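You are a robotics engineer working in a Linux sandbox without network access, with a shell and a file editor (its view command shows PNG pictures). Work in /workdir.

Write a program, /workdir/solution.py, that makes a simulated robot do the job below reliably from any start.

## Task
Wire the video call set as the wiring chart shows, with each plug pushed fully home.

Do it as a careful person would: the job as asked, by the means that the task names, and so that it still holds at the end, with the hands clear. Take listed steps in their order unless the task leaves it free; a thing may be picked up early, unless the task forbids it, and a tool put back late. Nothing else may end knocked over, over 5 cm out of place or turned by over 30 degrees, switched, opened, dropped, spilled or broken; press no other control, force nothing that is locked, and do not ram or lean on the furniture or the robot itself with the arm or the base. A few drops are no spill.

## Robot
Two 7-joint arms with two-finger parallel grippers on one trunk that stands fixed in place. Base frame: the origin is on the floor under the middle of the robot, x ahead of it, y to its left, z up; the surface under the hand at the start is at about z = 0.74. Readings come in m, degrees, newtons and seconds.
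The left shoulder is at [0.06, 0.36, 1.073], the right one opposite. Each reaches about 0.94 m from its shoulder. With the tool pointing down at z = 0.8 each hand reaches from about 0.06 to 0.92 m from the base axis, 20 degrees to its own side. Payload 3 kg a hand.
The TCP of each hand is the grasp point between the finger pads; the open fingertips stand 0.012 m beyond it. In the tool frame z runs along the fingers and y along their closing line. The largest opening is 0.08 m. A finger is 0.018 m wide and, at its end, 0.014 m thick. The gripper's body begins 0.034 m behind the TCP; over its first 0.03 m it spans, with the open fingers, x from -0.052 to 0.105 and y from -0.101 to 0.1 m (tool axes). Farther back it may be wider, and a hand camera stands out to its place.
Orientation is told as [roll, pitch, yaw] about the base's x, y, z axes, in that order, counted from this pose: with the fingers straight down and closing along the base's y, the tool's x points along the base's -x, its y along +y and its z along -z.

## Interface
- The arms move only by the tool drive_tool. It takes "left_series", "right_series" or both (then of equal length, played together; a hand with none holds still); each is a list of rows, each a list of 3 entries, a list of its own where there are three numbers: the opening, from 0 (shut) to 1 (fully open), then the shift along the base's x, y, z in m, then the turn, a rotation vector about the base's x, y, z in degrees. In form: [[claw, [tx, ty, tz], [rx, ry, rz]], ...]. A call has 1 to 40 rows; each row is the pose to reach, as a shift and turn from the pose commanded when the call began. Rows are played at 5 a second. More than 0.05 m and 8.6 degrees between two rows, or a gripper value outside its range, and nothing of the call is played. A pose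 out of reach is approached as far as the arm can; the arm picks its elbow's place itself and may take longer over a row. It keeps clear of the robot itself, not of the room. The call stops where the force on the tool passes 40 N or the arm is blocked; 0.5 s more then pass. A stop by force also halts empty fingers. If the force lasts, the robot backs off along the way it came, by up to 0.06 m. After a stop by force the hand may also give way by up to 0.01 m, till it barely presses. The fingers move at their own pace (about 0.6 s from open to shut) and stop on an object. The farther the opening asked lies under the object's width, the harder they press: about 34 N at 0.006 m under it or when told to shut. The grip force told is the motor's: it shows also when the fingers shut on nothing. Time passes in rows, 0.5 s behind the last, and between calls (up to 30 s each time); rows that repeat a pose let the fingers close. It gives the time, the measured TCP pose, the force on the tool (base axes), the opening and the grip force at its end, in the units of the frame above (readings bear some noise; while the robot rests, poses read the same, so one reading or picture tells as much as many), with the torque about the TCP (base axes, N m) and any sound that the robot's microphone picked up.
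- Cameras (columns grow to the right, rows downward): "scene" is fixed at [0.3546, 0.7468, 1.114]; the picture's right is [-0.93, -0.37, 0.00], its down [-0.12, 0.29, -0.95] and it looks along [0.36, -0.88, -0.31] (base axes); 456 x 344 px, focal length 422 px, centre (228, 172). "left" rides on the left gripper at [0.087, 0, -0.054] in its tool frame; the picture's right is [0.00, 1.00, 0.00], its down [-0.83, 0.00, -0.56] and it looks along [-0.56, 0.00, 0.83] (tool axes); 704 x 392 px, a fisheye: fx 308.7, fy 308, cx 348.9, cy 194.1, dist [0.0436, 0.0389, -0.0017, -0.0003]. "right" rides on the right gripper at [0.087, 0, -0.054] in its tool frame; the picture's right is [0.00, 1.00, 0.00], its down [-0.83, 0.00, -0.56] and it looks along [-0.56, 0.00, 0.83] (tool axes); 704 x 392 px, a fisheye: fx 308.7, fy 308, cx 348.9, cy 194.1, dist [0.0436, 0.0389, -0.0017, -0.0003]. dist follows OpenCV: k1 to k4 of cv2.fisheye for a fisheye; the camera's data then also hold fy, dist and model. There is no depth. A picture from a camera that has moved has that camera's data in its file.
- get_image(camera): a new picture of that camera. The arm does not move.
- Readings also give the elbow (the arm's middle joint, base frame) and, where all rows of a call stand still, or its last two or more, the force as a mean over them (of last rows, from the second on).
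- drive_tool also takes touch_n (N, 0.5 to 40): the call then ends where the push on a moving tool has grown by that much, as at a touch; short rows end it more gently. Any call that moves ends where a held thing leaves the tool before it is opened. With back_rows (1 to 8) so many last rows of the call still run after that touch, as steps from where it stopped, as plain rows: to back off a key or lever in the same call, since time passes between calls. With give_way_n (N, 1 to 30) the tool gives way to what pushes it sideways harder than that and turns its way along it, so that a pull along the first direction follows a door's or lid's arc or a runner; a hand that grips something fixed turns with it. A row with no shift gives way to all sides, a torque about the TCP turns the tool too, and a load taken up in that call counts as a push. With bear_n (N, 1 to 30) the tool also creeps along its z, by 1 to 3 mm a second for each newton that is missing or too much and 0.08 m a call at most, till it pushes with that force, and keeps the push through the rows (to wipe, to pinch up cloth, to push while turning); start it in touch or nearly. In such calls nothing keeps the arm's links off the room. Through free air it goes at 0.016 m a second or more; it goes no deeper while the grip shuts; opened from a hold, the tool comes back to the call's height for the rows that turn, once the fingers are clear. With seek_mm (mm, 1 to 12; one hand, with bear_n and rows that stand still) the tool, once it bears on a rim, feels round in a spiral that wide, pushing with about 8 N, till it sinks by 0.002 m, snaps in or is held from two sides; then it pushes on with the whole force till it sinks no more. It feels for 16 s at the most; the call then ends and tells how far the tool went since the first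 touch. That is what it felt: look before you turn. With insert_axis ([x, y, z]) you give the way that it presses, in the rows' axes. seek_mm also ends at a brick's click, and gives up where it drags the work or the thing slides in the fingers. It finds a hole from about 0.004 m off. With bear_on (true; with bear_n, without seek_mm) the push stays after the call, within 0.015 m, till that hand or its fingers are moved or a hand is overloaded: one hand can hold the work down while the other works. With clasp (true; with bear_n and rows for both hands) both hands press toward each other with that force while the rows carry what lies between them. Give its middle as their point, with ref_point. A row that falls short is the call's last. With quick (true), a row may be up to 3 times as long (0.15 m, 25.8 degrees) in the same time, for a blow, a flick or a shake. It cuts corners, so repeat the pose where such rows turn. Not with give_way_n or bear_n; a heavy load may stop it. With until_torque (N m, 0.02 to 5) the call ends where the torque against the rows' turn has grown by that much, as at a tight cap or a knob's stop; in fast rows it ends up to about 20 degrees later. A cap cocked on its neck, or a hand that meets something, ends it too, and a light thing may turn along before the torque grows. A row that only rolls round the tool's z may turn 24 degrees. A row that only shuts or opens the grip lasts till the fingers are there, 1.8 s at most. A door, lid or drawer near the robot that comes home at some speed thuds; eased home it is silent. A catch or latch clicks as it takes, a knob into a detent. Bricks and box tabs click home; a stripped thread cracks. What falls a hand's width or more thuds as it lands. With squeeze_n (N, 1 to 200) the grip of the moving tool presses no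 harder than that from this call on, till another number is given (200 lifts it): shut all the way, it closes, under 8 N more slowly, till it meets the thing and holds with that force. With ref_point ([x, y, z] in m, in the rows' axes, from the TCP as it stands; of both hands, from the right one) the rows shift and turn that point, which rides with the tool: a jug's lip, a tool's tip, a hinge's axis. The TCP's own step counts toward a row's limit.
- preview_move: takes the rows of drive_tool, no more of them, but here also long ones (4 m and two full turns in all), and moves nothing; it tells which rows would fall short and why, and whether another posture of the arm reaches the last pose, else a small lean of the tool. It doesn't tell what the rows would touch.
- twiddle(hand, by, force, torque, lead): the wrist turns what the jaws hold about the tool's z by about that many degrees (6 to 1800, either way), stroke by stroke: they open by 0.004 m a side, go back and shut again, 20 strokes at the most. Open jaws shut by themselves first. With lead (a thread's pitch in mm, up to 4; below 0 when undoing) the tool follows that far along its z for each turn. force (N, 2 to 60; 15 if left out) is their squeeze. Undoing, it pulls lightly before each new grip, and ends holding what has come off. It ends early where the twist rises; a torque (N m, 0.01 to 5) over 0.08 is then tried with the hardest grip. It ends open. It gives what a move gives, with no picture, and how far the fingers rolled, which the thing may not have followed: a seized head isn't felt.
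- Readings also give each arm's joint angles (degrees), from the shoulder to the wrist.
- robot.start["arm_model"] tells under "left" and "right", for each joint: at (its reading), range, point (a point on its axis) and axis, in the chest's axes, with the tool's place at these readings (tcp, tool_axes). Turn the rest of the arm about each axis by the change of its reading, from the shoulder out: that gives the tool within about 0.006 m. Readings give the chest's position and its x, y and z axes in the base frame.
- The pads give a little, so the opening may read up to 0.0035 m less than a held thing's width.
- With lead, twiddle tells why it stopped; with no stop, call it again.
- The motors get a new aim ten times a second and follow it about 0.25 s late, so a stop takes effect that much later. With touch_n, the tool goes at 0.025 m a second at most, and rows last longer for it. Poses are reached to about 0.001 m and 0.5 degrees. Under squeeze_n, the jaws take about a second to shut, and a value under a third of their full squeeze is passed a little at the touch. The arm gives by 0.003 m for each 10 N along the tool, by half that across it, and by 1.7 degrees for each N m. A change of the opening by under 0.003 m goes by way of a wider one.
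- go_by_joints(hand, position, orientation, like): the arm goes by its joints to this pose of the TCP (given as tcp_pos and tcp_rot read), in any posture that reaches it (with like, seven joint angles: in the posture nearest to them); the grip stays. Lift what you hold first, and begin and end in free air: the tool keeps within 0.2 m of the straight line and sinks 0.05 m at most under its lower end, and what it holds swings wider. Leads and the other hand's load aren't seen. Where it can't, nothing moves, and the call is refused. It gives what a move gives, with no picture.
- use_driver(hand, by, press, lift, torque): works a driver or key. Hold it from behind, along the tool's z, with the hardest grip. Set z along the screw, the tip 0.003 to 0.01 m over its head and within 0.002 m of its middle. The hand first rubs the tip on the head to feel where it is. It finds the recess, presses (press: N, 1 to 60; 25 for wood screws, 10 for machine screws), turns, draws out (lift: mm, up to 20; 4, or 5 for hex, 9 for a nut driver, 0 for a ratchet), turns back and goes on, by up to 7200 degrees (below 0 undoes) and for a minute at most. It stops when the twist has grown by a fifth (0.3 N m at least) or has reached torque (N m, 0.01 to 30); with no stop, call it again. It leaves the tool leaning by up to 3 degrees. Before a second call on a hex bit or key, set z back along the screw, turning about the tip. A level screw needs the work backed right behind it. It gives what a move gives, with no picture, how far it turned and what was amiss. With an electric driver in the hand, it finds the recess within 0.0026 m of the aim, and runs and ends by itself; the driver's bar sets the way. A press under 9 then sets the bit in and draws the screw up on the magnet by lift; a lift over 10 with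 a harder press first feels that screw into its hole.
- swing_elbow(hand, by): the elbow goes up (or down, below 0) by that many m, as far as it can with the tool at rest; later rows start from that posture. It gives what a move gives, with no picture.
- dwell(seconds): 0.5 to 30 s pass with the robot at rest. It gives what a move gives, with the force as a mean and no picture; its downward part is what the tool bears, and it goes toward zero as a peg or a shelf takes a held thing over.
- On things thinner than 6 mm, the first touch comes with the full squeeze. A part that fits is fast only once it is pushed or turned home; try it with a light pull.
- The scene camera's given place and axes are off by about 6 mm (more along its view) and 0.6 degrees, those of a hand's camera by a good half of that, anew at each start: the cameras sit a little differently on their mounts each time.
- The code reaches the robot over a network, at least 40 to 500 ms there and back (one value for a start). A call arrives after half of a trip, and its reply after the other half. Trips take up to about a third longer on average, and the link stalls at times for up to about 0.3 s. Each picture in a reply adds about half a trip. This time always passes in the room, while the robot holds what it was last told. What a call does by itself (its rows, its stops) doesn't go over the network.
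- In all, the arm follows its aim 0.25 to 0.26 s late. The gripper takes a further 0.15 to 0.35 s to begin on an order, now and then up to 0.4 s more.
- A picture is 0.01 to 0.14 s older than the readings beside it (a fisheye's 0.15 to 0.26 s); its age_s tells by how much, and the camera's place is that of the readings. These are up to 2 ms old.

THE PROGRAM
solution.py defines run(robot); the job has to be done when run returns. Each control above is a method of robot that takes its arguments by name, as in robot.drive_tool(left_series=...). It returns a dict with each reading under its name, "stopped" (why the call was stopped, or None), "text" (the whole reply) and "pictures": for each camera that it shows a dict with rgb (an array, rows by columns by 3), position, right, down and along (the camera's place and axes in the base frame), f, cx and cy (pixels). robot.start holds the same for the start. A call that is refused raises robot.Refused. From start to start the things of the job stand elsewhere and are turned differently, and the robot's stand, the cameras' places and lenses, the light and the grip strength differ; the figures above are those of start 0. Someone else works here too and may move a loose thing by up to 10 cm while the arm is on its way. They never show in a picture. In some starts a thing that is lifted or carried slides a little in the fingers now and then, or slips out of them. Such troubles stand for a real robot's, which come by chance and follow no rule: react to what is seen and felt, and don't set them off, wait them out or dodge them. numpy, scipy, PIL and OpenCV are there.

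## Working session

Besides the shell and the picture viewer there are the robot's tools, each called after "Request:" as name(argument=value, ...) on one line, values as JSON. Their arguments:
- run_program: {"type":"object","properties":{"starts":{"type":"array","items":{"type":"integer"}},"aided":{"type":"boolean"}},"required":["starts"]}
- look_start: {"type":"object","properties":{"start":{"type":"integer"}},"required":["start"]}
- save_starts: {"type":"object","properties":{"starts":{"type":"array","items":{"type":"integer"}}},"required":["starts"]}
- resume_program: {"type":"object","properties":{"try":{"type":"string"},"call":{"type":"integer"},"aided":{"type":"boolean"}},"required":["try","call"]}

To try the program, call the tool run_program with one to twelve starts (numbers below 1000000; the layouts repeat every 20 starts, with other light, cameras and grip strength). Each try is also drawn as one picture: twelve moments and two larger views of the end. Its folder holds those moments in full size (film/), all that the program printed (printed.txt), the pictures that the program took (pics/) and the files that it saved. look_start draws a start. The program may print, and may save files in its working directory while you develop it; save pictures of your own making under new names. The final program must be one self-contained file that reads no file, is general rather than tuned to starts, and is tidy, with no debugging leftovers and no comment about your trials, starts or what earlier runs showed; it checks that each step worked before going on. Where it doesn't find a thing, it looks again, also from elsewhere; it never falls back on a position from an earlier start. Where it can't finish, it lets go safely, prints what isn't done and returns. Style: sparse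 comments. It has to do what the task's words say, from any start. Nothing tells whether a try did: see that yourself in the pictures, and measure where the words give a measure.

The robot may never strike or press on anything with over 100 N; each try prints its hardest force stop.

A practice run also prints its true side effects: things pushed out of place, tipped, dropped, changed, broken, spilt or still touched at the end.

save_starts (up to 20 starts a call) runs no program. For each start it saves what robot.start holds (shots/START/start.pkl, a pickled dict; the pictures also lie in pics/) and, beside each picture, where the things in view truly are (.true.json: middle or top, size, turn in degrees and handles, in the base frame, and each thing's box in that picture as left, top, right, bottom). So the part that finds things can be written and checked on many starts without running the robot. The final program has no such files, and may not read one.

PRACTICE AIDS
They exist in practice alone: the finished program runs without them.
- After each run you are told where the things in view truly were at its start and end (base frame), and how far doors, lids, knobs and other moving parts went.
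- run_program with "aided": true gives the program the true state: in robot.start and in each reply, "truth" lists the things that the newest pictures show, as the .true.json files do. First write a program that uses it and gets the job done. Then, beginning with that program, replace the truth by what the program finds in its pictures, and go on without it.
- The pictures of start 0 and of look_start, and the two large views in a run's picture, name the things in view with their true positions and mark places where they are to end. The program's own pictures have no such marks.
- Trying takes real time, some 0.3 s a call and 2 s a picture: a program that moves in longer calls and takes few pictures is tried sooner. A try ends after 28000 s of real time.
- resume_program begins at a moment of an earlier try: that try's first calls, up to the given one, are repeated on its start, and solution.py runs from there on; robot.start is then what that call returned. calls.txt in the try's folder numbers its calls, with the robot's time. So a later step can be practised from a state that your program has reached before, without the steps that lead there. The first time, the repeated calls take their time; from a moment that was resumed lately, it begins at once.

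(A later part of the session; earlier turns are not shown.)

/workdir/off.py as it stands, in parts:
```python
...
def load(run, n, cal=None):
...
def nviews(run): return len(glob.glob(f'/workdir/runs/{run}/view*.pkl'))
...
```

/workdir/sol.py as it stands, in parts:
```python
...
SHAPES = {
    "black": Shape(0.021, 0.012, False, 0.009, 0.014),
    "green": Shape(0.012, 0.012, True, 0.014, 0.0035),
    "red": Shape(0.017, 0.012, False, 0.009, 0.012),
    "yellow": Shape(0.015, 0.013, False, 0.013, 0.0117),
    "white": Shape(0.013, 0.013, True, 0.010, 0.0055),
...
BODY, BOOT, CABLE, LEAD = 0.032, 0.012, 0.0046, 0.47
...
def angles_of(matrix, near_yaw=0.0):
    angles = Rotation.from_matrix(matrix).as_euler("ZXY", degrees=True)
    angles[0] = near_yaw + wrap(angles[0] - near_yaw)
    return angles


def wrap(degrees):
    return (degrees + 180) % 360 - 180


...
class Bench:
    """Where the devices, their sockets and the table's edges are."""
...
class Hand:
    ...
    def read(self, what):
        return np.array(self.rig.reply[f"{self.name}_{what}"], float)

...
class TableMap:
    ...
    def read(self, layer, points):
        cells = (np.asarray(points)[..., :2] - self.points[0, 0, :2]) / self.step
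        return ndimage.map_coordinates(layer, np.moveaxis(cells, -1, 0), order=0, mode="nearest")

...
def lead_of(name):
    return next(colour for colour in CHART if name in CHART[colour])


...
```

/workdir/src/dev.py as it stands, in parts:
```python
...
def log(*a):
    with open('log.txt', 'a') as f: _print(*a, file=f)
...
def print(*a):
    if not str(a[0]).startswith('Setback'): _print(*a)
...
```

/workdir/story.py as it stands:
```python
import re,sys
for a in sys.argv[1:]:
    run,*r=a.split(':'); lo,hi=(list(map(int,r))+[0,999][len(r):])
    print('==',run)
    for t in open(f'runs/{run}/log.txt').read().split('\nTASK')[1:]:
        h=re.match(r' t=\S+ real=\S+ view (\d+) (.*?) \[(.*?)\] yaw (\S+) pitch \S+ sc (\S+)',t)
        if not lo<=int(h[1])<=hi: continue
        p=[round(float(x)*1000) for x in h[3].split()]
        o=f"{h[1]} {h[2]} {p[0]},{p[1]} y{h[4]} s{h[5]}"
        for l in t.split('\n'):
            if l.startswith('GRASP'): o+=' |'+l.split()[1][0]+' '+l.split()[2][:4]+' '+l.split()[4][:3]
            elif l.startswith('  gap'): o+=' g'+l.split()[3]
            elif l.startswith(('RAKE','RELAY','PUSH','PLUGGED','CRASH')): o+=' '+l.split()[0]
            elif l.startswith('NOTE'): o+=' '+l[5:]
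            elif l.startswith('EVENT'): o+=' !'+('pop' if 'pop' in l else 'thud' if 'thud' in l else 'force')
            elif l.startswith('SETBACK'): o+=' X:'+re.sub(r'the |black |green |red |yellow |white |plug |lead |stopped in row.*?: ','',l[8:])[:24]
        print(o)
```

View /workdir/v/a.png

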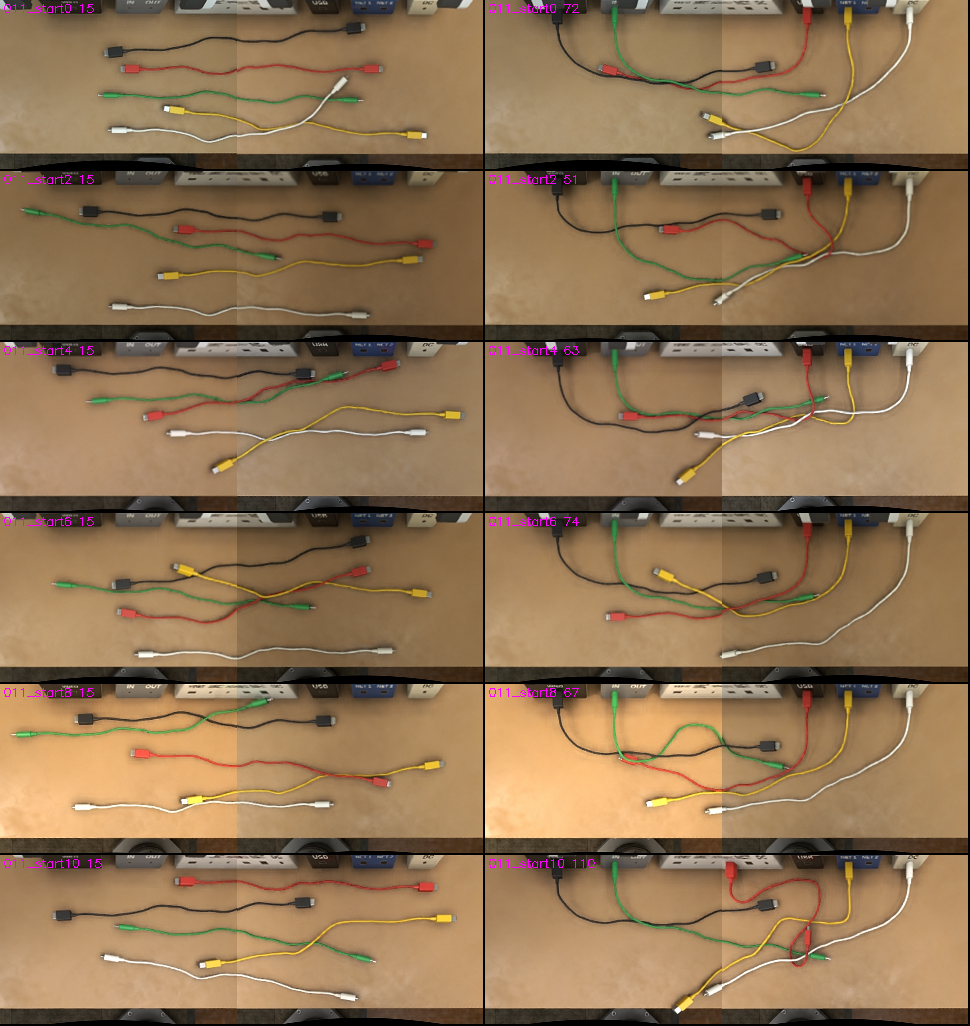

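```bash
cd /workdir && cat surv.py; grep -n "TASK\|PULL" runs/008_start4/log.txt | head -20; python3 surv.py 008_start4 0,8 .0026
```

```text
from off import *
import sys
run=sys.argv[1]; N=nviews(run); ims=[]; lab=[]
sel=[int(x) for x in sys.argv[2].split(',')] if len(sys.argv)>2 else None
res=float(sys.argv[3]) if len(sys.argv)>3 else .0028
n=15
while n<N:
    d=pickle.load(open(f'runs/{run}/view{n:03d}.pkl','rb'))
    if d['tool'][0][2]>1.0 and d['name']=='left' and (sel is None or sel[0]<=n<=sel[-1]):
        row=[]
        for k,ys in ((n,np.arange(.63,0,-res)),(n+1,np.arange(0,-.64,-res))):
            v=load(run,k); row.append(v.sample(lattice(np.arange(.03,-.34,-res),ys,[.004])[:,:,0]))
        ims.append(np.hstack(row)); lab.append(n)
    n+=1
mont(ims,max(1,int(1400/ims[0].shape[1])),labels=lab)
41:TASK t=51.8 real=425 view 16 None white [-0.167  -0.396   0.0065] yaw -90 pitch 0.0 sc 0.93
66:TASK t=84.0 real=472 view 20 None green [-0.098   0.3015  0.006 ] yaw 98 pitch 0.0 sc 0.95
92:TASK t=118.7 real=522 view 24 None red [-0.0755 -0.144   0.006 ] yaw -90 pitch 0.0 sc 0.99
119:TASK t=155.0 real=580 view 28 None green [-0.119  0.135  0.006] yaw 90 pitch 0.0 sc 0.93
145:TASK t=187.6 real=630 view 32 None red [-0.074  -0.2205  0.006 ] yaw -83 pitch 0.0 sc 0.99
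170:TASK t=220.6 real=679 view 36 None green [-0.125  0.228  0.006] yaw 90 pitch 0.0 sc 0.94
195:TASK t=252.0 real=720 view 40 None red [-0.131  -0.2235  0.006 ] yaw -90 pitch 0.0 sc 1.00
220:TASK t=283.8 real=768 view 44 None green [-0.131   0.2355  0.006 ] yaw 90 pitch 0.0 sc 0.96
246:TASK t=316.6 real=820 view 48 None red [-0.137 -0.222  0.006] yaw -90 pitch 0.0 sc 1.00
272:TASK t=349.1 real=863 view 52 None black [-0.035  0.441  0.006] yaw 90 pitch 0.0 sc 0.96
289:TASK t=370.2 real=887 view 55 None black [-0.1085  0.423   0.006 ] yaw 120 pitch 0.0 sc 0.97
314:TASK t=400.2 real=922 view 59 hub DC white [-0.2075  0.003   0.0065] yaw 98 pitch 0.0 sc 0.85
361:TASK t=495.4 real=1093 view 66 hub VIDEO black [-0.0425  0.018   0.006 ] yaw -75 pitch 0.0 sc 0.92
391:TASK t=540.7 real=1162 view 71 hub USB 2 red [-0.1595 -0.024   0.006 ] yaw 98 pitch 0.0 sc 0.98
420:TASK t=578.5 real=1227 view 76 hub SOUND green [-0.125 -0.279  0.006] yaw -68 pitch 0.0 sc 0.96
445:TASK t=605.9 real=1266 view 80 hub SOUND green [-0.2165 -0.2145  0.006 ] yaw -68 pitch 0.0 sc 0.95
476:TASK t=645.7 real=1321 view 85 camera USB red [-0.1265 -0.489   0.006 ] yaw -83 pitch 0.0 sc 0.98
506:TASK t=683.3 real=1370 view 90 speakerphone IN green [-0.092  0.459  0.006] yaw 90 pitch 0.0 sc 0.96
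531:TASK t=712.5 real=1413 view 94 monitor VIDEO black [-0.1295  0.513   0.006 ] yaw 68 pitch 0.0 sc 0.92
562:TASK t=749.9 real=1462 view 99 speakerphone IN green [-0.152   0.4155  0.006 ] yaw 75 pitch 0.0 sc 0.95Traceback (most recent call last):
  File "/workdir/surv.py", line 15, in <module>
    mont(ims,max(1,int(1400/ims[0].shape[1])),labels=lab)
                            ~~~^^^
IndexError: list index out of range
```

View /workdir/v/a.png

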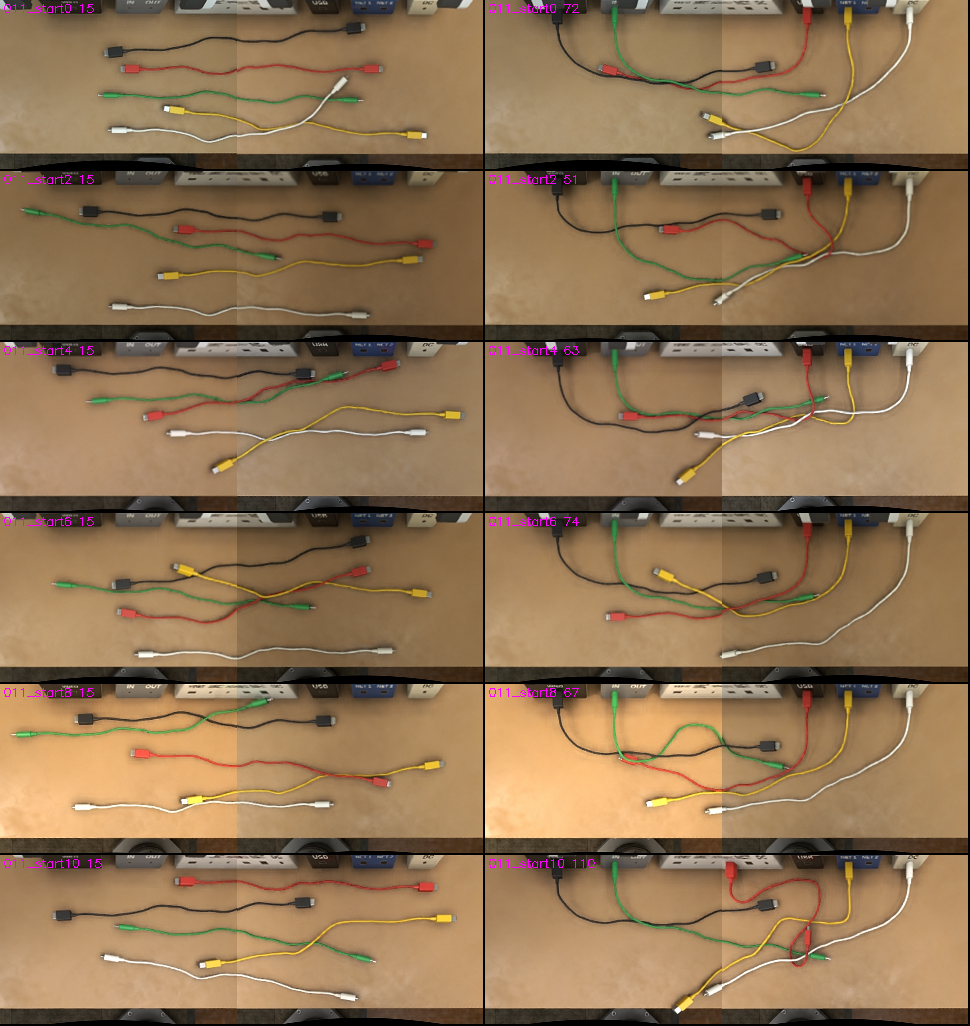

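```bash
cd /workdir && python3 surv.py 008_start4 15,36 .0026
```

```text
(no output)
```

View /workdir/v/a.png

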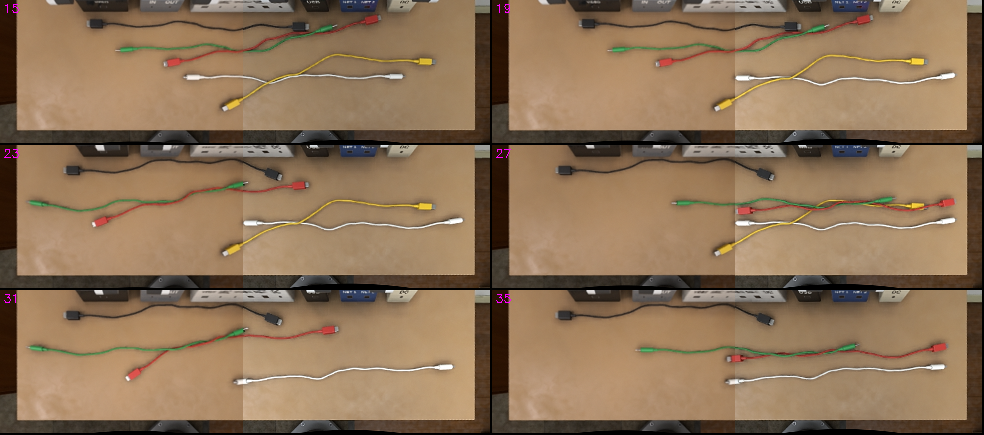

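```bash
cd /workdir
cat > e7.py <<'E'
from off import *
import re
v=load('011_start3',60); print([t for t in v.truth if 'plug' in t['name']][0])
for i in range(12):
    run=f'011_start{i}'; L=open(f'runs/{run}/log.txt').read()
    for t in L.split('\nTASK')[1:]:
        g=re.search(r'  gap (\w+) (\w+) (\S+)',t)
        if not g or g[1] in('green','white') or g[2]=='cable': continue
        F=re.findall(r'  fit \[(.*?)\] .*? sc (\S+) .*?TRUEERR.*tilt (\S+)',t)
        f3=[f for f in F if f[0].count(',')==2]
        n=int(f3[0][0].split(',')[-1])
        d=pickle.load(open(f'runs/{run}/fit{n:03d}.pkl','rb'))
        inh=[f for f in F if f[0].count(',')==0]
        s=re.search('SETBACK (.*)',t)
        if float(g[3])>0.3 or float(g[3])<-1.6 or (f3[0][2]!='None' and 12<float(f3[0][2])<168):
            print(i,n,g[1],g[2][:4],g[3],'est',angles_of(d[4])[1:].round(),'sc',f3[0][1],'tilt',f3[0][2],'inhand',inh[0][2] if inh else '', 'OK' if 'PLUGGED' in t else s[1][-22:] if s else '')
E
python3 e7.py
```

```text
{'name': 'black plug', 'centre': [0.652, -0.015, 0.746], 'size': [0.021, 0.012, 0.053], 'yaw': -167.0, 'tilt': 90, 'foot_top_z': [0.74, 0.752]}
0 23 red inse -0.5 est [2. 2.] sc 0.88 tilt 90 inhand 72 OK
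0 35 yellow inse -0.8 est [1. 2.] sc 0.87 tilt 90 inhand 79 OK
0 58 black inse -0.9 est [-2. -1.] sc 0.92 tilt 90 inhand 79 OK
0 82 black inse -0.8 est [-1. -1.] sc 0.92 tilt 90 inhand 78 OK
0 88 yellow inse -0.7 est [ 0. -0.] sc 0.90 tilt 90 inhand 78 OK
0 108 red inse -0.8 est [-4.  0.] sc 0.92 tilt 90 inhand 77 OK
1 19 red body -0.6 est [-0. -0.] sc 0.91 tilt 90 inhand  
1 34 yellow inse -0.4 est [-2. -1.] sc 0.88 tilt 90 inhand 78 OK
1 46 black inse -0.8 est [-2.  0.] sc 0.89 tilt 90 inhand 78 OK
1 52 red inse -0.8 est [-2. -2.] sc 0.89 tilt 90 inhand 74 OK
1 64 yellow inse -1.0 est [3. 0.] sc 0.89 tilt 90 inhand 78 OK
1 92 black inse -0.7 est [-1.  2.] sc 0.56 tilt 90 inhand 80 OK
1 137 yellow inse -0.6 est [-1. -1.] sc 0.90 tilt 90 inhand 77 OK
1 151 red inse -0.6 est [-1.  0.] sc 0.89 tilt 90 inhand 78 OK
2 25 yellow inse -0.8 est [3. 1.] sc 0.88 tilt 90 inhand 78 OK
2 37 black inse -0.9 est [-1. -1.] sc 0.92 tilt 90 inhand 78 OK
2 43 red body -0.8 est [ 3. -5.] sc 0.81 tilt 90 inhand  
2 48 red inse -1.1 est [8. 4.] sc 0.84 tilt 90 inhand 72 OK
2 55 red body -0.8 est [-2. -1.] sc 0.92 tilt 90 inhand  
2 60 black body -1.3 est [4. 2.] sc 0.89 tilt 90 inhand  
2 65 yellow inse -0.9 est [-2.  1.] sc 0.89 tilt 90 inhand 78 OK
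2 71 black inse -1.1 est [-1. -0.] sc 0.92 tilt 85 inhand 77  not go into hub VIDEO
2 91 black inse -0.4 est [-3. -9.] sc 0.91 tilt 99 inhand 87 OK
2 97 red inse -1.0 est [ 1. -1.] sc 0.89 tilt 90 inhand 77 OK
3 23 yellow inse -0.8 est [2. 2.] sc 0.87 tilt 90 inhand 78 OK
3 35 black inse -0.9 est [-2. -1.] sc 0.93 tilt 90 inhand  s now the measured one
3 40 black inse -0.8 est [-2. -4.] sc 0.91 tilt 90 inhand 79 as slid in the fingers
3 46 black body -1.0 est [ 2. -3.] sc 0.95 tilt 90 inhand  
3 51 black inse -0.7 est [-2. -1.] sc 0.94 tilt 86 inhand 74 as slid in the fingers
3 72 black body -0.9 est [-1. -5.] sc 0.95 tilt 90 inhand  
3 77 black inse -1.0 est [-1. -1.] sc 0.93 tilt 90 inhand 83 as slid in the fingers
3 83 black body -0.9 est [-1. -2.] sc 0.95 tilt 90 inhand  
3 88 black inse -0.7 est [-2. -0.] sc 0.93 tilt 90 inhand 78 as slid in the fingers
3 98 red inse -0.9 est [2. 2.] sc 0.88 tilt 90 inhand 72 OK
3 104 black inse -1.1 est [ 2. -1.] sc 0.89 tilt 91 inhand 85 OK
3 110 yellow inse -1.2 est [-3.  1.] sc 0.85 tilt 90 inhand 78 OK
3 127 red inse -0.9 est [-1. -1.] sc 0.91 tilt 90 inhand 79 OK
3 144 black body -0.8 est [ 1. -3.] sc 0.93 tilt 90 inhand  
3 149 black inse -0.8 est [-3. -4.] sc 0.94 tilt 90 inhand 78 as slid in the fingers
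3 155 black body -0.9 est [ 0. -3.] sc 0.95 tilt 90 inhand  
3 160 black inse -1.0 est [ 3. -4.] sc 0.95 tilt 90 inhand 78 OK
4 23 red body -0.4 est [-0. -1.] sc 0.93 tilt 90 inhand  
4 32 yellow inse -0.6 est [2. 0.] sc 0.88 tilt 90 inhand 78 OK
4 44 black inse -0.7 est [-4. -2.] sc 0.90 tilt 90 inhand 78 OK
4 61 red inse -0.7 est [ 0. -0.] sc 0.88 tilt 90 inhand 72 OK
4 73 black inse -0.8 est [-2. -1.] sc 0.90 tilt 90 inhand 78 OK
4 79 yellow inse -0.4 est [-1.  2.] sc 0.90 tilt 90 inhand 78 OK
4 97 red inse -0.5 est [-3.  2.] sc 0.87 tilt 89 inhand 78 OK
4 111 yellow inse -0.9 est [ 1. -2.] sc 0.89 tilt 90 inhand 78 OK
5 19 red body -0.5 est [2. 1.] sc 0.91 tilt 90 inhand  
5 35 yellow inse -1.0 est [2. 2.] sc 0.86 tilt 90 inhand 79 OK
5 47 black inse -0.3 est [ 2. -1.] sc 0.89 tilt 90 inhand 79  go into monitor VIDEO
5 56 black inse -0.6 est [-1. -3.] sc 0.94 tilt 90 inhand 78 OK
5 71 red body -0.6 est [ 1. -1.] sc 0.84 tilt 90 inhand  
5 76 red inse -0.6 est [ 2. -0.] sc 0.89 tilt 90 inhand 72 OK
5 82 black body -0.7 est [3. 3.] sc 0.91 tilt 90 inhand  
5 103 yellow inse -0.5 est [-1.  0.] sc 0.69 tilt 90 inhand 77 OK
5 139 red body -0.5 est [-2.  6.] sc 0.84 tilt 85 inhand  
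5 144 red body 2.5 est [2. 2.] sc 0.81 tilt 90 inhand  
5 149 red body 2.1 est [5. 0.] sc 0.83 tilt 90 inhand  
5 189 red body 2.5 est [1. 0.] sc 0.83 tilt 90 inhand  
5 203 red body 1.9 est [-16.  -1.] sc 0.87 tilt 90 inhand  
5 208 black inse -0.3 est [ 1. -1.] sc 0.93 tilt 90 inhand 78 OK
6 39 red body -0.7 est [2. 4.] sc 0.92 tilt 87 inhand  
6 44 red inse -0.9 est [2. 5.] sc 0.90 tilt 85 inhand 67 OK
6 50 black inse -0.7 est [-2.  0.] sc 0.89 tilt 90 inhand 79 as slid in the fingers
6 56 black inse -0.8 est [-2. -0.] sc 0.93 tilt 90 inhand 78 OK
6 62 yellow body -0.5 est [ 3. -0.] sc 0.32 tilt 90 inhand  
6 67 yellow body -0.8 est [ 3. -0.] sc 0.47 tilt 90 inhand  
6 72 yellow inse -0.7 est [0. 0.] sc 0.92 tilt 90 inhand 78 OK
6 84 red body -1.0 est [-2.  1.] sc 0.88 tilt 90 inhand  
6 89 red inse -0.7 est [-2.  0.] sc 0.90 tilt 90 inhand 78 OK
6 118 yellow inse -1.3 est [1. 0.] sc 0.91 tilt 88 inhand 78 OK
6 153 black inse -0.7 est [-1. -3.] sc 0.91 tilt 90 inhand 92 as slid in the fingers
6 185 black inse -0.9 est [-2. -1.] sc 0.90 tilt 91 inhand 78 OK
7 19 black inse -1.2 est [ 1. -2.] sc 0.90 tilt 90 inhand 81 OK
7 25 yellow inse -0.8 est [2. 2.] sc 0.88 tilt 90 inhand 78 OK
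7 37 red inse -0.9 est [3. 1.] sc 0.88 tilt 90 inhand 72 OK
7 55 yellow inse -1.1 est [-1.  1.] sc 0.91 tilt 90 inhand 78 OK
7 65 black inse -0.6 est [-1. -2.] sc 0.91 tilt 88 inhand 77 OK
7 99 black inse -1.0 est [ 3. -2.] sc 0.92 tilt 89 inhand 77 OK
7 111 red inse -1.0 est [1. 9.] sc 0.74 tilt 90 inhand 79 OK
8 19 black body -0.5 est [-0. -1.] sc 0.91 tilt 90 inhand  
8 41 yellow inse -0.7 est [1. 1.] sc 0.89 tilt 90 inhand 79 OK
8 47 red inse -0.6 est [2. 1.] sc 0.88 tilt 90 inhand 72 OK
8 53 black inse -1.1 est [ 2. -1.] sc 0.91 tilt 90 inhand 78 OK
8 81 black inse -0.5 est [ 2. -3.] sc 0.91 tilt 90 inhand 78  not go into hub VIDEO
8 90 yellow inse -0.7 est [-1.  0.] sc 0.88 tilt 90 inhand 78 as slid in the fingers
8 96 black inse 0.3 est [2. 4.] sc 0.87 tilt 82 inhand 72  not go into hub VIDEO
8 105 black body -0.7 est [-3. -2.] sc 0.91 tilt 89 inhand  
8 110 yellow inse -0.5 est [-0. -1.] sc 0.92 tilt 91 inhand 79 OK
8 121 red inse -0.9 est [-1.  2.] sc 0.89 tilt 90 inhand 85 OK
8 142 black body -0.5 est [-2.  0.] sc 0.89 tilt 89 inhand  
8 147 black inse -0.4 est [ 1. -0.] sc 0.90 tilt 88 inhand 77 OK
9 19 red body -0.5 est [-1.  2.] sc 0.90 tilt 90 inhand  
9 24 red inse -0.5 est [5. 2.] sc 0.85 tilt 90 inhand 72 OK
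9 42 yellow inse -0.5 est [1. 1.] sc 0.87 tilt 90 inhand 79 OK
9 52 black inse -1.0 est [-4. -1.] sc 0.92 tilt 90 inhand 81 as slid in the fingers
9 58 black inse -0.9 est [0. 0.] sc 0.93 tilt 90 inhand 78 as slid in the fingers
9 64 black body -0.5 est [-1. -3.] sc 0.93 tilt 90 inhand  
9 69 black inse -0.5 est [-2. -0.] sc 0.93 tilt 90 inhand 79 OK
9 80 black inse -0.5 est [ 3. -3.] sc 0.92 tilt 90 inhand 82 OK
9 86 yellow inse -0.4 est [ 0. -0.] sc 0.90 tilt 90 inhand 78 OK
9 108 red inse -0.8 est [-4.  1.] sc 0.91 tilt 89 inhand 77 OK
10 19 red body -1.0 est [-2. -1.] sc 0.90 tilt 90 inhand  
10 28 yellow inse -0.8 est [-2. -1.] sc 0.87 tilt 90 inhand 78 OK
10 51 red inse -0.9 est [-2. -4.] sc 0.85 tilt 90 inhand 72 as slid in the fingers
10 57 black inse -0.6 est [ 3. -1.] sc 0.89 tilt 90 inhand 78 as slid in the fingers
10 63 black inse -1.0 est [-1. -2.] sc 0.94 tilt 90 inhand 78 OK
10 98 red body -0.8 est [-1.  3.] sc 0.85 tilt 90 inhand  
10 108 red inse -0.5 est [-4.  1.] sc 0.84 tilt 89 inhand 77 OK
10 118 black inse -0.6 est [ 2. -3.] sc 0.90 tilt 90 inhand 78  not go into hub VIDEO
10 127 yellow inse -0.8 est [-5.  4.] sc 0.87 tilt 90 inhand 79 OK
10 138 black body 1.5 est [9. 0.] sc 0.94 tilt 90 inhand  
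10 155 black inse 0.8 est [ 7. -1.] sc 0.94 tilt 90 inhand 78 as slid in the fingers
10 163 black body 1.0 est [13. -0.] sc 0.94 tilt 90 inhand  
10 173 black body 1.4 est [13.  0.] sc 0.94 tilt 90 inhand  
10 183 black body 1.1 est [11. -0.] sc 0.93 tilt 90 inhand  
10 202 black body 0.5 est [12. -0.] sc 0.94 tilt 90 inhand  
11 19 black body -1.0 est [-5. -2.] sc 0.92 tilt 90 inhand  
11 24 yellow inse -0.3 est [ 1. -0.] sc 0.89 tilt 90 inhand 81 OK
11 36 black inse -0.7 est [-2.  2.] sc 0.92 tilt 90 inhand 78 OK
11 48 red body -0.5 est [ 1. -0.] sc 0.86 tilt 90 inhand  
11 53 red inse -0.7 est [2. 2.] sc 0.87 tilt 89 inhand 72 OK
11 59 black inse -0.6 est [ 4. -2.] sc 0.92 tilt 90 inhand 81 OK
11 65 yellow inse -0.8 est [-4.  3.] sc 0.84 tilt 90 inhand 78 OK
11 81 red inse -0.5 est [-2.  0.] sc 0.92 tilt 90 inhand 78 OK
11 101 yellow body -0.5 est [-1. -5.] sc 0.91 tilt 94 inhand 90 
11 113 yellow body -0.8 est [2. 1.] sc 0.92 tilt 89 inhand  
11 118 yellow inse -0.5 est [2. 0.] sc 0.91 tilt 88 inhand 76 OK
11 124 yellow inse -0.4 est [5. 2.] sc 0.87 tilt 81 inhand 68 OK
```

```bash
cd /workdir && cat > e8.py <<'E'
import re,numpy as np
rows=[]
for i in range(12):
    L=[l for l in open(f'runs/011_start{i}/log.txt') if l.startswith(('  fit','INSPECTED','PUSH'))]
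    for k,l in enumerate(L):
        if l.startswith(('INSPECTED','PUSH')) and L[k-1].startswith('  fit'):
            m=re.match(r'  fit \[(\d+)\] (\w+) .*sc (\S+) moved \[(.*?)\] \[(.*?)\](?: TRUEERR \[(.*?)\] yaw (\S+) tilt (\S+))?',L[k-1])
            mv=[float(x) for x in m[4].split()]; e=[float(x) for x in m[6].split()] if m[6] else [99]*3
            rows.append((i,int(m[1]),m[2],' '.join(l.split()[1:3]),float(m[3]),mv[0],round(mv[0]-e[0],1),round(mv[1]-e[1],1),m[7],m[8]))
good=[r for r in rows if abs(r[6])<1.0 and abs(r[7])<1]
print(len(rows),len(good))
for c in 'black green red yellow white'.split():
  for hub in (0,1):
    G=np.array([r[4:7] for r in good if r[2]==c and ('hub' in r[3])==hub]); print(c,hub,len(G),'score',G[:,0].min(),'moved',G[:,1].min(),G[:,1].mean().round(1),G[:,1].max(),'true',G[:,2].min(),G[:,2].max(), sorted({r[9] for r in good if r[2]==c and ('hub' in r[3])==hub})[-3:])
for r in rows:
    if r not in good: print(*r)
E
python3 e8.py
```

```text
212 126
black 0 10 score 0.93 moved 1.4 3.6 6.1 true -0.9 0.4 ['90', '91', '92']
black 1 8 score 0.86 moved -0.4 0.6 1.7 true -0.7 0.4 ['90', '91', '92']
green 0 21 score 0.91 moved -0.6 0.4 1.4 true -0.3 0.9 ['89', '90', '91']
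green 1 14 score 0.89 moved -0.5 0.2 1.3 true -0.3 0.7 ['89', '90', '91']
red 0 18 score 0.87 moved -0.3 0.7 1.8 true -0.6 0.5 ['90', '91', '92']
red 1 12 score 0.89 moved -0.8 0.0 0.7 true -0.5 0.2 ['90', '93', '94']
yellow 0 13 score 0.93 moved -1.3 -0.4 0.5 true -0.8 0.4 ['90', '91']
yellow 1 11 score 0.91 moved -2.9 -0.4 1.2 true -0.9 0.7 ['89', '90', '91']
white 0 10 score 0.94 moved -1.4 0.0 0.6 true -0.6 0.4 ['89', '90', '91']
white 1 9 score 0.94 moved 0.1 0.5 1.1 true 0.0 0.7 ['90', '91', '92']
0 117 black hub VIDEO 0.52 9.6 -2.4 -7.0 -17 90
0 119 black monitor VIDEO 0.51 25.9 -97.7 -147.4 -19 90
0 127 black hub VIDEO 0.55 1.9 -2.5 -7.1 -17 90
0 129 black monitor VIDEO 0.53 26.5 -98.1 -147.1 -19 90
1 71 white power DC 0.94 -1.2 -2.1 1.1 2 90
1 72 yellow router NET 0.91 -0.7 -1.7 1.2 3 90
1 74 white hub DC 0.73 46.1 -73.4 35.5 -18 79
1 94 white power DC 0.93 -1.0 -2.0 1.2 2 91
1 95 yellow router NET -0.9 26.0 -99.7 151.5 59 90
1 97 white hub DC 0.7 35.8 -115.3 148.8 -78 90
1 98 yellow hub NET 0.79 -1.7 -1.8 2.8 6 89
1 153 white power DC 0.95 -1.6 -2.0 0.2 1 91
1 156 white hub DC 0.7 35.7 -49.4 79.7 -39 79
1 157 yellow hub NET 0.93 -2.4 -1.8 0.8 3 90
1 160 black hub VIDEO 0.89 0.8 -0.1 -1.1 -1 90
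2 75 black hub VIDEO -0.74 26.4 -131.6 0.7 5 97
2 154 yellow router NET 0.95 -2.0 -1.2 1.2 1 90
2 155 red camera USB 0.97 -0.6 -0.9 -1.0 -2 90
2 156 yellow right ('hub 0.95 -3.8 -2.7 1.1 2 89
2 157 red hub USB 0.94 -0.3 -0.6 1.0 1 89
2 159 black hub VIDEO 0.91 -0.7 -0.6 1.0 1 89
2 161 black monitor VIDEO 0.92 5.9 -0.1 1.1 1 91
3 162 white power DC 0.73 7.7 -1.7 3.5 5 91
3 165 white hub DC 0.87 9.8 -0.9 2.2 5 89
3 170 green speakerphone IN 0.91 1.9 1.7 0.0 0 90
3 171 black monitor VIDEO 0.94 5.6 1.8 -1.4 -3 87
4 85 white power DC 0.81 2.2 -0.7 2.9 5 90
4 88 white hub DC 0.7 34.9 -197.4 128.2 -70 89
4 89 yellow hub NET -0.88 26.7 -118.5 132.5 -14 90
4 99 white power DC 0.92 -0.6 -1.7 2.0 3 90
4 102 white hub DC 0.72 35.1 -172.4 121.3 -81 90
4 104 black hub VIDEO 0.66 0.7 -0.9 -5.0 -11 90
4 106 black monitor VIDEO 0.51 26.3 -151.2 -153.5 -35 90
4 124 white power DC 0.93 -0.2 -1.7 1.9 2 91
4 127 white hub DC 0.71 45.1 -131.9 163.5 -74 90
4 129 red hub USB 0.94 -0.1 -0.1 -1.0 -1 90
4 131 black hub VIDEO 0.66 0.4 -1.0 -5.0 -11 90
4 133 black monitor VIDEO 0.48 26.4 1.7 -251.9 -13 90
5 51 black left ('monitor 0.58 25.2 -130.9 0.2 -18 90
5 221 white power DC 0.95 -0.3 -0.9 1.1 0 91
5 222 yellow router NET 0.95 -0.9 -0.6 1.3 1 90
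5 229 black monitor VIDEO 0.94 2.4 0.1 1.1 1 90
6 96 white power DC 0.94 -0.5 -0.8 1.4 2 90
6 99 white hub DC 0.72 35.2 -166.3 49.4 -55 89
6 155 white power DC 0.25 46.4 -25.7 91.5 36 63
6 157 red camera USB 0.72 0.2 -1.2 4.0 8 91
6 158 white hub DC 0.7 34.9 -25.7 -203.9 36 63
6 159 yellow hub NET 0.94 -0.2 1.1 0.1 -1 90
6 160 red hub USB 0.46 -0.9 -0.9 5.0 12 91
6 189 red camera USB 0.71 -0.2 -1.2 3.0 7 91
6 190 white hub DC 0.71 35.1 -203.1 138.5 -83 90
6 191 yellow hub NET 0.94 0.2 1.1 0.1 0 90
6 192 red hub USB 0.51 -1.1 -1.0 5.1 12 91
7 81 black hub VIDEO -0.76 23.9 0.1 244.0 -7 90
7 82 green speakerphone IN 0.93 0.8 0.6 -1.1 -0 90
7 83 black monitor VIDEO 0.91 9.8 -1.2 -2.7 -7 90
7 122 black monitor VIDEO 0.92 7.8 -1.2 -2.7 -6 90
8 85 black hub VIDEO -0.79 24.6 -122.3 -51.0 15 87
8 100 black hub VIDEO -0.78 25.9 -129.0 -2.9 -6 89
8 129 white power DC 0.84 -0.5 -1.3 2.8 4 90
8 132 white hub DC 0.69 35.2 -6.3 174.2 -31 66
8 133 yellow hub NET 0.94 0.3 0.1 1.2 1 90
8 137 black monitor VIDEO 0.93 6.0 -0.9 -1.5 -4 92
8 149 white power DC 0.89 -1.0 -1.4 2.8 4 90
8 150 yellow router NET 0.94 0.2 0.1 1.0 0 91
8 152 white hub DC 0.69 35.2 -6.3 171.2 -29 65
8 153 yellow hub NET 0.94 0.1 0.1 1.2 1 90
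9 111 yellow router NET 0.94 -2.0 -1.2 1.0 1 90
9 112 red camera USB 0.95 -2.4 -2.2 0.9 -0 93
9 113 white hub DC 0.96 -1.3 -1.5 0.1 1 87
9 115 red hub USB 0.94 -1.4 -1.0 0.1 -0 90
10 122 black hub VIDEO -0.73 26.0 -96.8 -2.4 -2 90
10 158 black hub VIDEO -0.72 26.4 -130.8 3.1 -7 90
10 218 white power DC 0.94 1.8 1.4 -1.4 1 90
10 219 yellow router NET 0.93 0.7 0.7 -1.9 -1 91
11 89 yellow right ('router 0.76 -2.6 -3.2 3.0 8 90
11 92 yellow hub NET -0.92 26.2 -111.9 91.2 -10 80
11 94 black hub VIDEO 0.93 -0.5 -1.6 -1.0 -2 89
11 96 black monitor VIDEO 0.95 3.1 -1.1 -0.3 -0 90
11 106 black hub VIDEO 0.93 -0.4 -1.6 -1.0 -2 89
11 108 black monitor VIDEO 0.95 0.6 -1.1 -0.3 -1 90
11 139 green hub SOUND -0.88 27.1 -81.1 -52.9 32 73
11 185 yellow router NET 0.94 -0.5 -0.2 -1.0 -0 92
11 189 red hub USB 0.91 -0.1 -0.4 1.9 2 91
11 190 black hub VIDEO 0.9 -0.1 -1.6 -2.0 -3 90
11 192 black monitor VIDEO 0.95 2.3 -1.1 -1.3 -2 90
```

```bash
cd /workdir && cat > e9.py <<'E'
from off import *
import sys
for a in sys.argv[1:]:
    run,name=a.split(':'); c=lead_of(name); last=None; o=[]
    for n in range(17,nviews(run)+1):
        d=pickle.load(open(f'runs/{run}/view{n:03d}.pkl','rb')); b=Bench(); b.__dict__.update(d['bench'])
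        home=b.sockets[name]+[-BODY/2+(SHAPES[c].tip-BOOT)/2,0,0]
        for t in d['truth']:
            if t['name']==c+' plug':
                e=((np.array(t['centre'])-b.origin)@b.axes-home)*1e3
                if abs(e).max()<12:
                    s=f"{e[0]:.1f},{e[1]:.0f},y{wrap(2*(t['yaw']+90))/2:.0f},t{t['tilt']-90}"
                    if s!=last: o.append(f"{n}:{s}"); last=s
    print(a,' '.join(o))
E
python3 e9.py "011_start9:camera USB" "011_start9:hub DC" "011_start3:power DC" "011_start7:monitor VIDEO" "011_start11:hub VIDEO" "011_start1:power DC" "011_start2:hub NET"; python3 story.py 011_start9:70 011_start3:100:130
```

```text
011_start9:camera USB 26:-2.2,1,y-2,t6 48:-2.2,1,y-3,t5 81:-2.2,1,y-3,t4 109:-2.2,1,y-3,t3 110:-2.2,1,y-2,t3
011_start9:hub DC 100:-1.5,0,y0,t-3
011_start3:power DC 31:-0.7,1,y0,t0 94:-1.7,2,y-3,t1 122:-1.7,2,y-2,t1 134:-1.7,2,y-3,t1 139:-1.7,3,y-6,t1 140:-1.7,4,y-7,t1 162:-1.7,4,y-6,t1
011_start7:monitor VIDEO 21:-0.2,0,y0,t2 76:-1.2,-3,y7,t0 101:-1.2,-2,y6,t1 112:-1.2,-3,y8,t0 113:-1.2,-3,y7,t0
011_start11:hub VIDEO 61:-0.6,-0,y0,t-1 77:-1.6,-1,y2,t-3 82:-1.6,-2,y5,t-2 83:-1.6,-1,y4,t-2 88:-1.6,-1,y3,t-1 125:-1.6,-1,y4,t-1 139:-1.6,-2,y5,t0 166:-1.6,-2,y4,t0
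011_start1:power DC 42:1.0,-1,y0,t-1 60:1.0,-1,y0,t0 71:-2.0,1,y-4,t0 88:-2.0,1,y-4,t1 138:-2.0,0,y-3,t1
011_start2:hub NET 67:0.3,0,y0,t0 86:-1.7,4,y-10,t-1 87:-2.7,2,y-6,t-1 99:-2.7,2,y-4,t-1 103:-2.7,1,y-4,t-1 157:-0.7,0,y0,t0
== 011_start9
72 hub DC white -254,0 y120 s0.89 |r body 2.8 g-1.4
77 hub VIDEO black -102,-96 y-68 s0.96 |l inse 1.1 g-0.5 PLUGGED
83 hub NET yellow -246,93 y90 s0.96 |r inse 0.4 g-0.4 PLUGGED
89 hub SOUND green -162,-180 y-83 s0.95 |r inse 0.4 g-1.2 PLUGGED
95 hub DC white -199,-34 y75 s0.94 |r inse 0.4 g-1.4 PLUGGED
101 hub USB 2 red -136,243 y68 s0.88 |l cabl 3.8 g-1.5
105 hub USB 2 red -146,174 y53 s0.99 |l inse 0.5 g-0.8 PLUGGED PUSH
== 011_start3
101 hub VIDEO black -136,-100 y-90 s0.90 |l inse 1.4 g-1.1 PLUGGED
107 hub NET yellow -223,140 y98 s0.97 |l inse 0.4 g-1.2 PLUGGED
113 hub DC white -162,8 y98 s0.93 |r body 2.5 g-1.1
118 hub DC white -198,12 y105 s0.97 |r inse 0.6 g-1.2 PLUGGED
124 hub USB 2 red -85,170 y82 s0.99 |l inse 1.2 g-0.9 PLUGGED
130 hub SOUND green -126,-193 y-90 s0.87 RELAY |r body 3.2 g-1.0
```

```bash
cd /workdir && awk '/view 25 /,/view 26 /' runs/011_start9/log.txt | sed -e 's/ J \[[^]]*\]//' | cut -c1-330; echo; awk '/view 99 /,/view 100 /' runs/011_start9/log.txt | sed -e 's/ J \[[^]]*\]//' | cut -c1-330
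cat > e10.py <<'E'
from off import *
import re
R={}
for i in range(12):
    run=f'011_start{i}'; L=open(f'runs/{run}/log.txt').read()
    for m in re.finditer(r'PLUGGED (.*)\n(?:.*\n)*?  \. view (\d+)',L):
        name=m[1]; c=lead_of(name)
        for n in (int(m[2]),int(m[2])+1):
            d=pickle.load(open(f'runs/{run}/view{n:03d}.pkl','rb')); b=Bench(); b.__dict__.update(d['bench'])
            home=b.sockets[name]+[-BODY/2+(SHAPES[c].tip-BOOT)/2,0,0]
            E=[(((np.array(t['centre'])-b.origin)@b.axes-home)*1e3,t) for t in d['truth'] if t['name']==c+' plug']
            E=[e for e in E if abs(e[0]).max()<12]
            if E: e,t=E[0]; R.setdefault(name,[]).append(f"{e[0]:.1f}/{wrap(2*(t['yaw']+90))/2:.0f}/{t['tilt']-90}"); break
for k,v in R.items(): print(k,*v)
E
python3 e10.py
```

```text
  . view 25 right
  fit [25] red [-0.0947 -0.1527  0.0383] yaw 1 pitch 27.3 sc 0.58 moved [ 1.5 -0.2 -2. ] [ 0.1 -3.1  7.8] TRUEERR [-0.5  0.1 -3.2] yaw 3 tilt 72
  . 112.3 r [-0.0363 -0.1923  0.0355] [ -1.3  -0.6 -27.6] err [ 0.3  0.3 -1.4] F [-0.5, 0.1, -0.7] gap 0.0164    
  . 113.3 r [-0.0363 -0.1922  0.0366] [ -1.3  -0.6 -27.6] err [ 0.3  0.4 -0.3] F [-0.7, 0.0, 0.4] gap 0.0164    
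  . 121.3 r [-0.0232 -0.1915  0.0325] [ -1.9  -0.8 -25.7] err [13.3  0.9 -4.3] F [0.8, -0.6, 0.3] gap 0.0164 {'insert_axis': [0.999999364048035, 0.0011277870037475725, 0.0], 'bear_n': 18, 'seek_mm': 4} NOTOK stopped in row 11 (right hand): it sank and bears again, or is held from two sides; the commanded pose is now  {'the right
PLUGGED camera USB
END 1
  . 122.8 r [-0.0233 -0.1915  0.0324] [ -1.9  -0.8 -25.7] err [-0.1  0.  -0.1] F [0.0, 0.6, 0.5] gap 0.024    
  . 124.2 r [-0.0238 -0.1917  0.0851] [ -1.9  -0.8 -25.7] err [-0.5 -0.2  0.1] F [0.1, 0.7, -0.3] gap 0.024    
  . 126.8 l [-0.1299  0.2781  0.2795] [-0.   0.4 20.1] err [ 0.1 -1.9 -0.5] F [-0.1, -0.3, 0.8] gap 0.0246    
  . 126.8 r [-0.1308 -0.279   0.2793] [ 0.   0.  19.6] err [-0.8  1.  -0.7] F [-0.4, -0.2, -0.2] gap 0.024    
  . elbow left [ -0.  18.   8. 100.  -0.  82.   8.] [0.2342 0.3507 1.348 ] [-0.1299  0.2781  0.2795]
  . elbow right [ 21.  18. -14. 101.   7.  82.   4.] [ 0.2277 -0.3165  1.3466] [-0.1308 -0.279   0.2793]
  . view 26 left

  . view 99 right
  fit [99] white [-0.0907 -0.1094  0.0426] yaw -0 pitch 3.9 sc 0.76 moved [ 1.5 -0.4  1.6] [-0.5 -0.8 -5.8] TRUEERR [ 1.8 -0.5 -0.6] yaw -0 tilt 79
  . 591.7 r [-0.036  -0.1081  0.0354] [ 0.3  0.1 -4.2] err [-0.8 -0.4  0.5] F [-1.2, -0.1, 0.1] gap 0.0119    
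  . 592.7 r [-0.035  -0.1086  0.0356] [ 0.3  0.1 -4.2] err [ 0.2 -0.9  0.7] F [1.3, -0.1, 0.1] gap 0.0119    
  . 593.7 r [-0.0349 -0.1076  0.0343] [ 0.3  0.1 -4.2] err [ 0.3  0.1 -0.6] F [-0.1, 0.0, 0.5] gap 0.0119    
  . 600.2 r [-0.0189 -0.108   0.0378] [-0.2  0.1 -2.7] err [16.2 -0.4  3.2] F [-1.3, -0.3, -0.1] gap 0.0119 {'insert_axis': [0.999999364048035, 0.0011277870037475725, 0.0], 'bear_n': 18, 'seek_mm': 4} NOTOK stopped in row 11 (right hand): it sank and bears again, or is held from two sides; the commanded pose is now  {'the right 
PLUGGED hub DC
END 9
  . 601.8 r [-0.0189 -0.108   0.0377] [-0.2  0.1 -2.7] err [ 0.   0.  -0.1] F [0.6, -0.7, 0.1] gap 0.0198    
  . 603.2 r [-0.0178 -0.108   0.0841] [-0.2  0.1 -2.7] err [ 1.1  0.  -0.9] F [0.4, -0.4, 0.8] gap 0.0198    
  . 605.8 l [-0.1311  0.2796  0.2781] [-0.1  0.  20.4] err [-1.1 -0.4 -1.9] F [0.4, 0.2, -0.1] gap 0.0283    
  . 605.8 r [-0.1329 -0.2791  0.2806] [ 0.1  0.  19.9] err [-2.9  0.9  0.6] F [0.8, 0.5, 0.4] gap 0.0198    
  . elbow left [ -7.  18.  16. 101.  -2.  82.   9.] [0.2383 0.3579 1.3474] [-0.1311  0.2796  0.2781]
  . elbow right [ 13.  17.  -6. 101.   4.  82.   6.] [ 0.2275 -0.325   1.3511] [-0.1329 -0.2791  0.2806]
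  . view 100 left
camera USB -0.6/-1/0 0.4/0/-2 -0.9/1/1 -0.7/0/1 -0.1/0/-1 -0.5/0/-1 -0.2/0/3 -0.3/0/-1 0.2/-1/0 -2.2/-2/6 -0.1/-1/-1
speakerphone IN 0.2/0/0 0.8/0/1 -0.2/0/0 1.6/1/0 0.8/2/0 0.4/0/1 0.8/0/0 0.7/0/0 0.6/0/1 0.2/1/-1 0.8/1/0 -0.1/-1/-1
router NET 1 -0.4/0/2 0.4/0/-2 0.4/-1/0 -1.2/0/2 -0.8/-1/1 -0.3/0/0 -0.7/1/2 -0.2/0/0 -0.4/0/2 0.2/0/2 -1.2/0/1 0.7/2/2 -0.2/1/-2 -0.2/0/2
monitor VIDEO 0.1/1/-1 0.4/0/-1 -0.1/0/-2 1.9/4/-3 0.3/1/-2 0.2/0/-2 -0.0/0/-1 -0.2/0/2 -0.9/2/-4 -0.4/1/-3 0.3/0/-3 -1.1/0/0
power DC 0.1/-2/-1 1.0/0/-1 -0.7/0/1 -0.7/0/0 0.3/0/0 0.1/1/1 0.2/0/0 0.2/0/-1 -0.2/0/-1 0.7/0/-1 -0.2/0/1 1.4/-1/-1 0.3/0/-1
hub SOUND 0.1/-1/0 0.5/0/-1 -0.1/1/0 0.6/2/0 0.5/1/-1 0.4/1/0 0.7/0/0 0.1/0/-1 0.6/1/0 -0.3/0/0 0.7/0/-1
hub VIDEO -0.4/0/-2 -0.1/0/1 -0.6/1/-3 0.4/0/4 0.1/0/-2 -0.1/0/-1 0.2/0/-1 -0.4/0/-2 -0.4/1/-4 0.0/0/-1 -0.8/1/-3 -0.6/0/-1
hub NET -0.5/0/0 0.2/0/0 0.3/0/0 -0.3/0/0 0.9/0/0 -0.1/-1/-1 -0.2/0/2 1.1/0/0 0.7/0/0 1.1/0/0 0.0/0/0 0.2/1/1 -0.4/1/0 -0.4/0/-1
hub DC 0.0/-2/1 0.7/0/2 -0.9/0/-3 0.4/0/0 0.3/0/0 0.6/0/1 0.2/0/2 -0.3/1/-2 -1.5/0/-3 0.7/1/2 0.2/-1/2
hub USB 2 -0.4/0/-1 0.1/0/-1 -0.7/0/-2 -0.1/0/-2 -0.0/1/-1 0.1/0/0 -0.4/0/4 0.1/0/4 -0.9/1/-1 0.2/0/-2 -0.4/0/-1
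```

```bash
cd /workdir
python3 - <<'E'
import re
o=[]
for i in range(12):
    L=open(f'/workdir/runs/011_start{i}/log.txt').read()
    for t in L.split('\nTASK')[1:]:
        g=re.search(r'  gap (\w+) (\w+) (\S+)',t); G=re.search(r'GRASP .*\[(.*?)\]\n',t)
        if g and g[1] not in('green','white') and g[2]!='cable' and abs(float(G[1].split()[1]))>1: o.append(f"{g[1][0]}{G[1].split()[1]}:{g[3]}")
print(*o)
E
python3 story.py 011_start2:50:150; python3 surv.py 011_start2 51,110 .0029
```

```text
b-4.:-0.8 b-6.:-0.9 r-2.:-0.8 b4.:-1.3 b-5.:-0.9 r-4.:-0.9 r5.:-0.4 r4.:-0.5 b-4.:-0.3 r6.:-0.9 b-4.:-0.5 r-4.:-0.5 r4.:-1.0 b-4.:-1.0 y4.:-0.8
== 011_start2
52 hub USB 2 red -98,112 y82 s0.99 |l body 3.0 g-0.8
57 hub VIDEO black -66,-104 y-90 s0.95 RELAY |r body 2.7 g-1.3
62 hub NET yellow -241,130 y90 s0.98 |r inse 0.6 g-0.9 PLUGGED
68 hub VIDEO black -116,13 y-60 s0.95 |l inse 0.4 g-1.1 X:would not go into hub VI
77 hub SOUND green -187,-167 y-75 s0.95 |r body 3.1 g-1.8
82 hub SOUND green -138,-128 y-53 s0.97 |l inse 0.4 g-1.1 PLUGGED
88 hub VIDEO black -146,103 y-8 s0.91 |l inse 2.2 g-0.4 PLUGGED
94 hub USB 2 red -133,104 y60 s0.92 |r inse 0.5 g-1.0 PLUGGED
100 hub DC white -331,-112 y171 s0.00 |r cabl 3.6 g-1.7 !thud !thud
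104 hub DC white -330,-217 y-170 s0.00 X:is no longer where it wa
108 hub DC white -325,-216 y-172 s0.00 X:is no longer where it wa
112 hub DC white -330,-216 y-172 s0.00 X:is no longer where it wa
116 hub DC white -324,-215 y-172 s0.00 X:is no longer where it wa
120 hub DC white -325,-216 y-172 s0.00 X:is no longer where it wa
124 hub DC white -325,-216 y-172 s0.00 X:is no longer where it wa
128 hub DC white -325,-215 y-173 s0.00 X:is no longer where it wa
132 hub DC white -330,-216 y-172 s0.00 X:is no longer where it wa
136 hub DC white -330,-216 y-172 s0.00 X:is no longer where it wa
140 hub DC white -331,-216 y-172 s0.00 X:is no longer where it wa
144 hub DC white -325,-216 y-172 s0.00 X:is no longer where it wa PUSH
```

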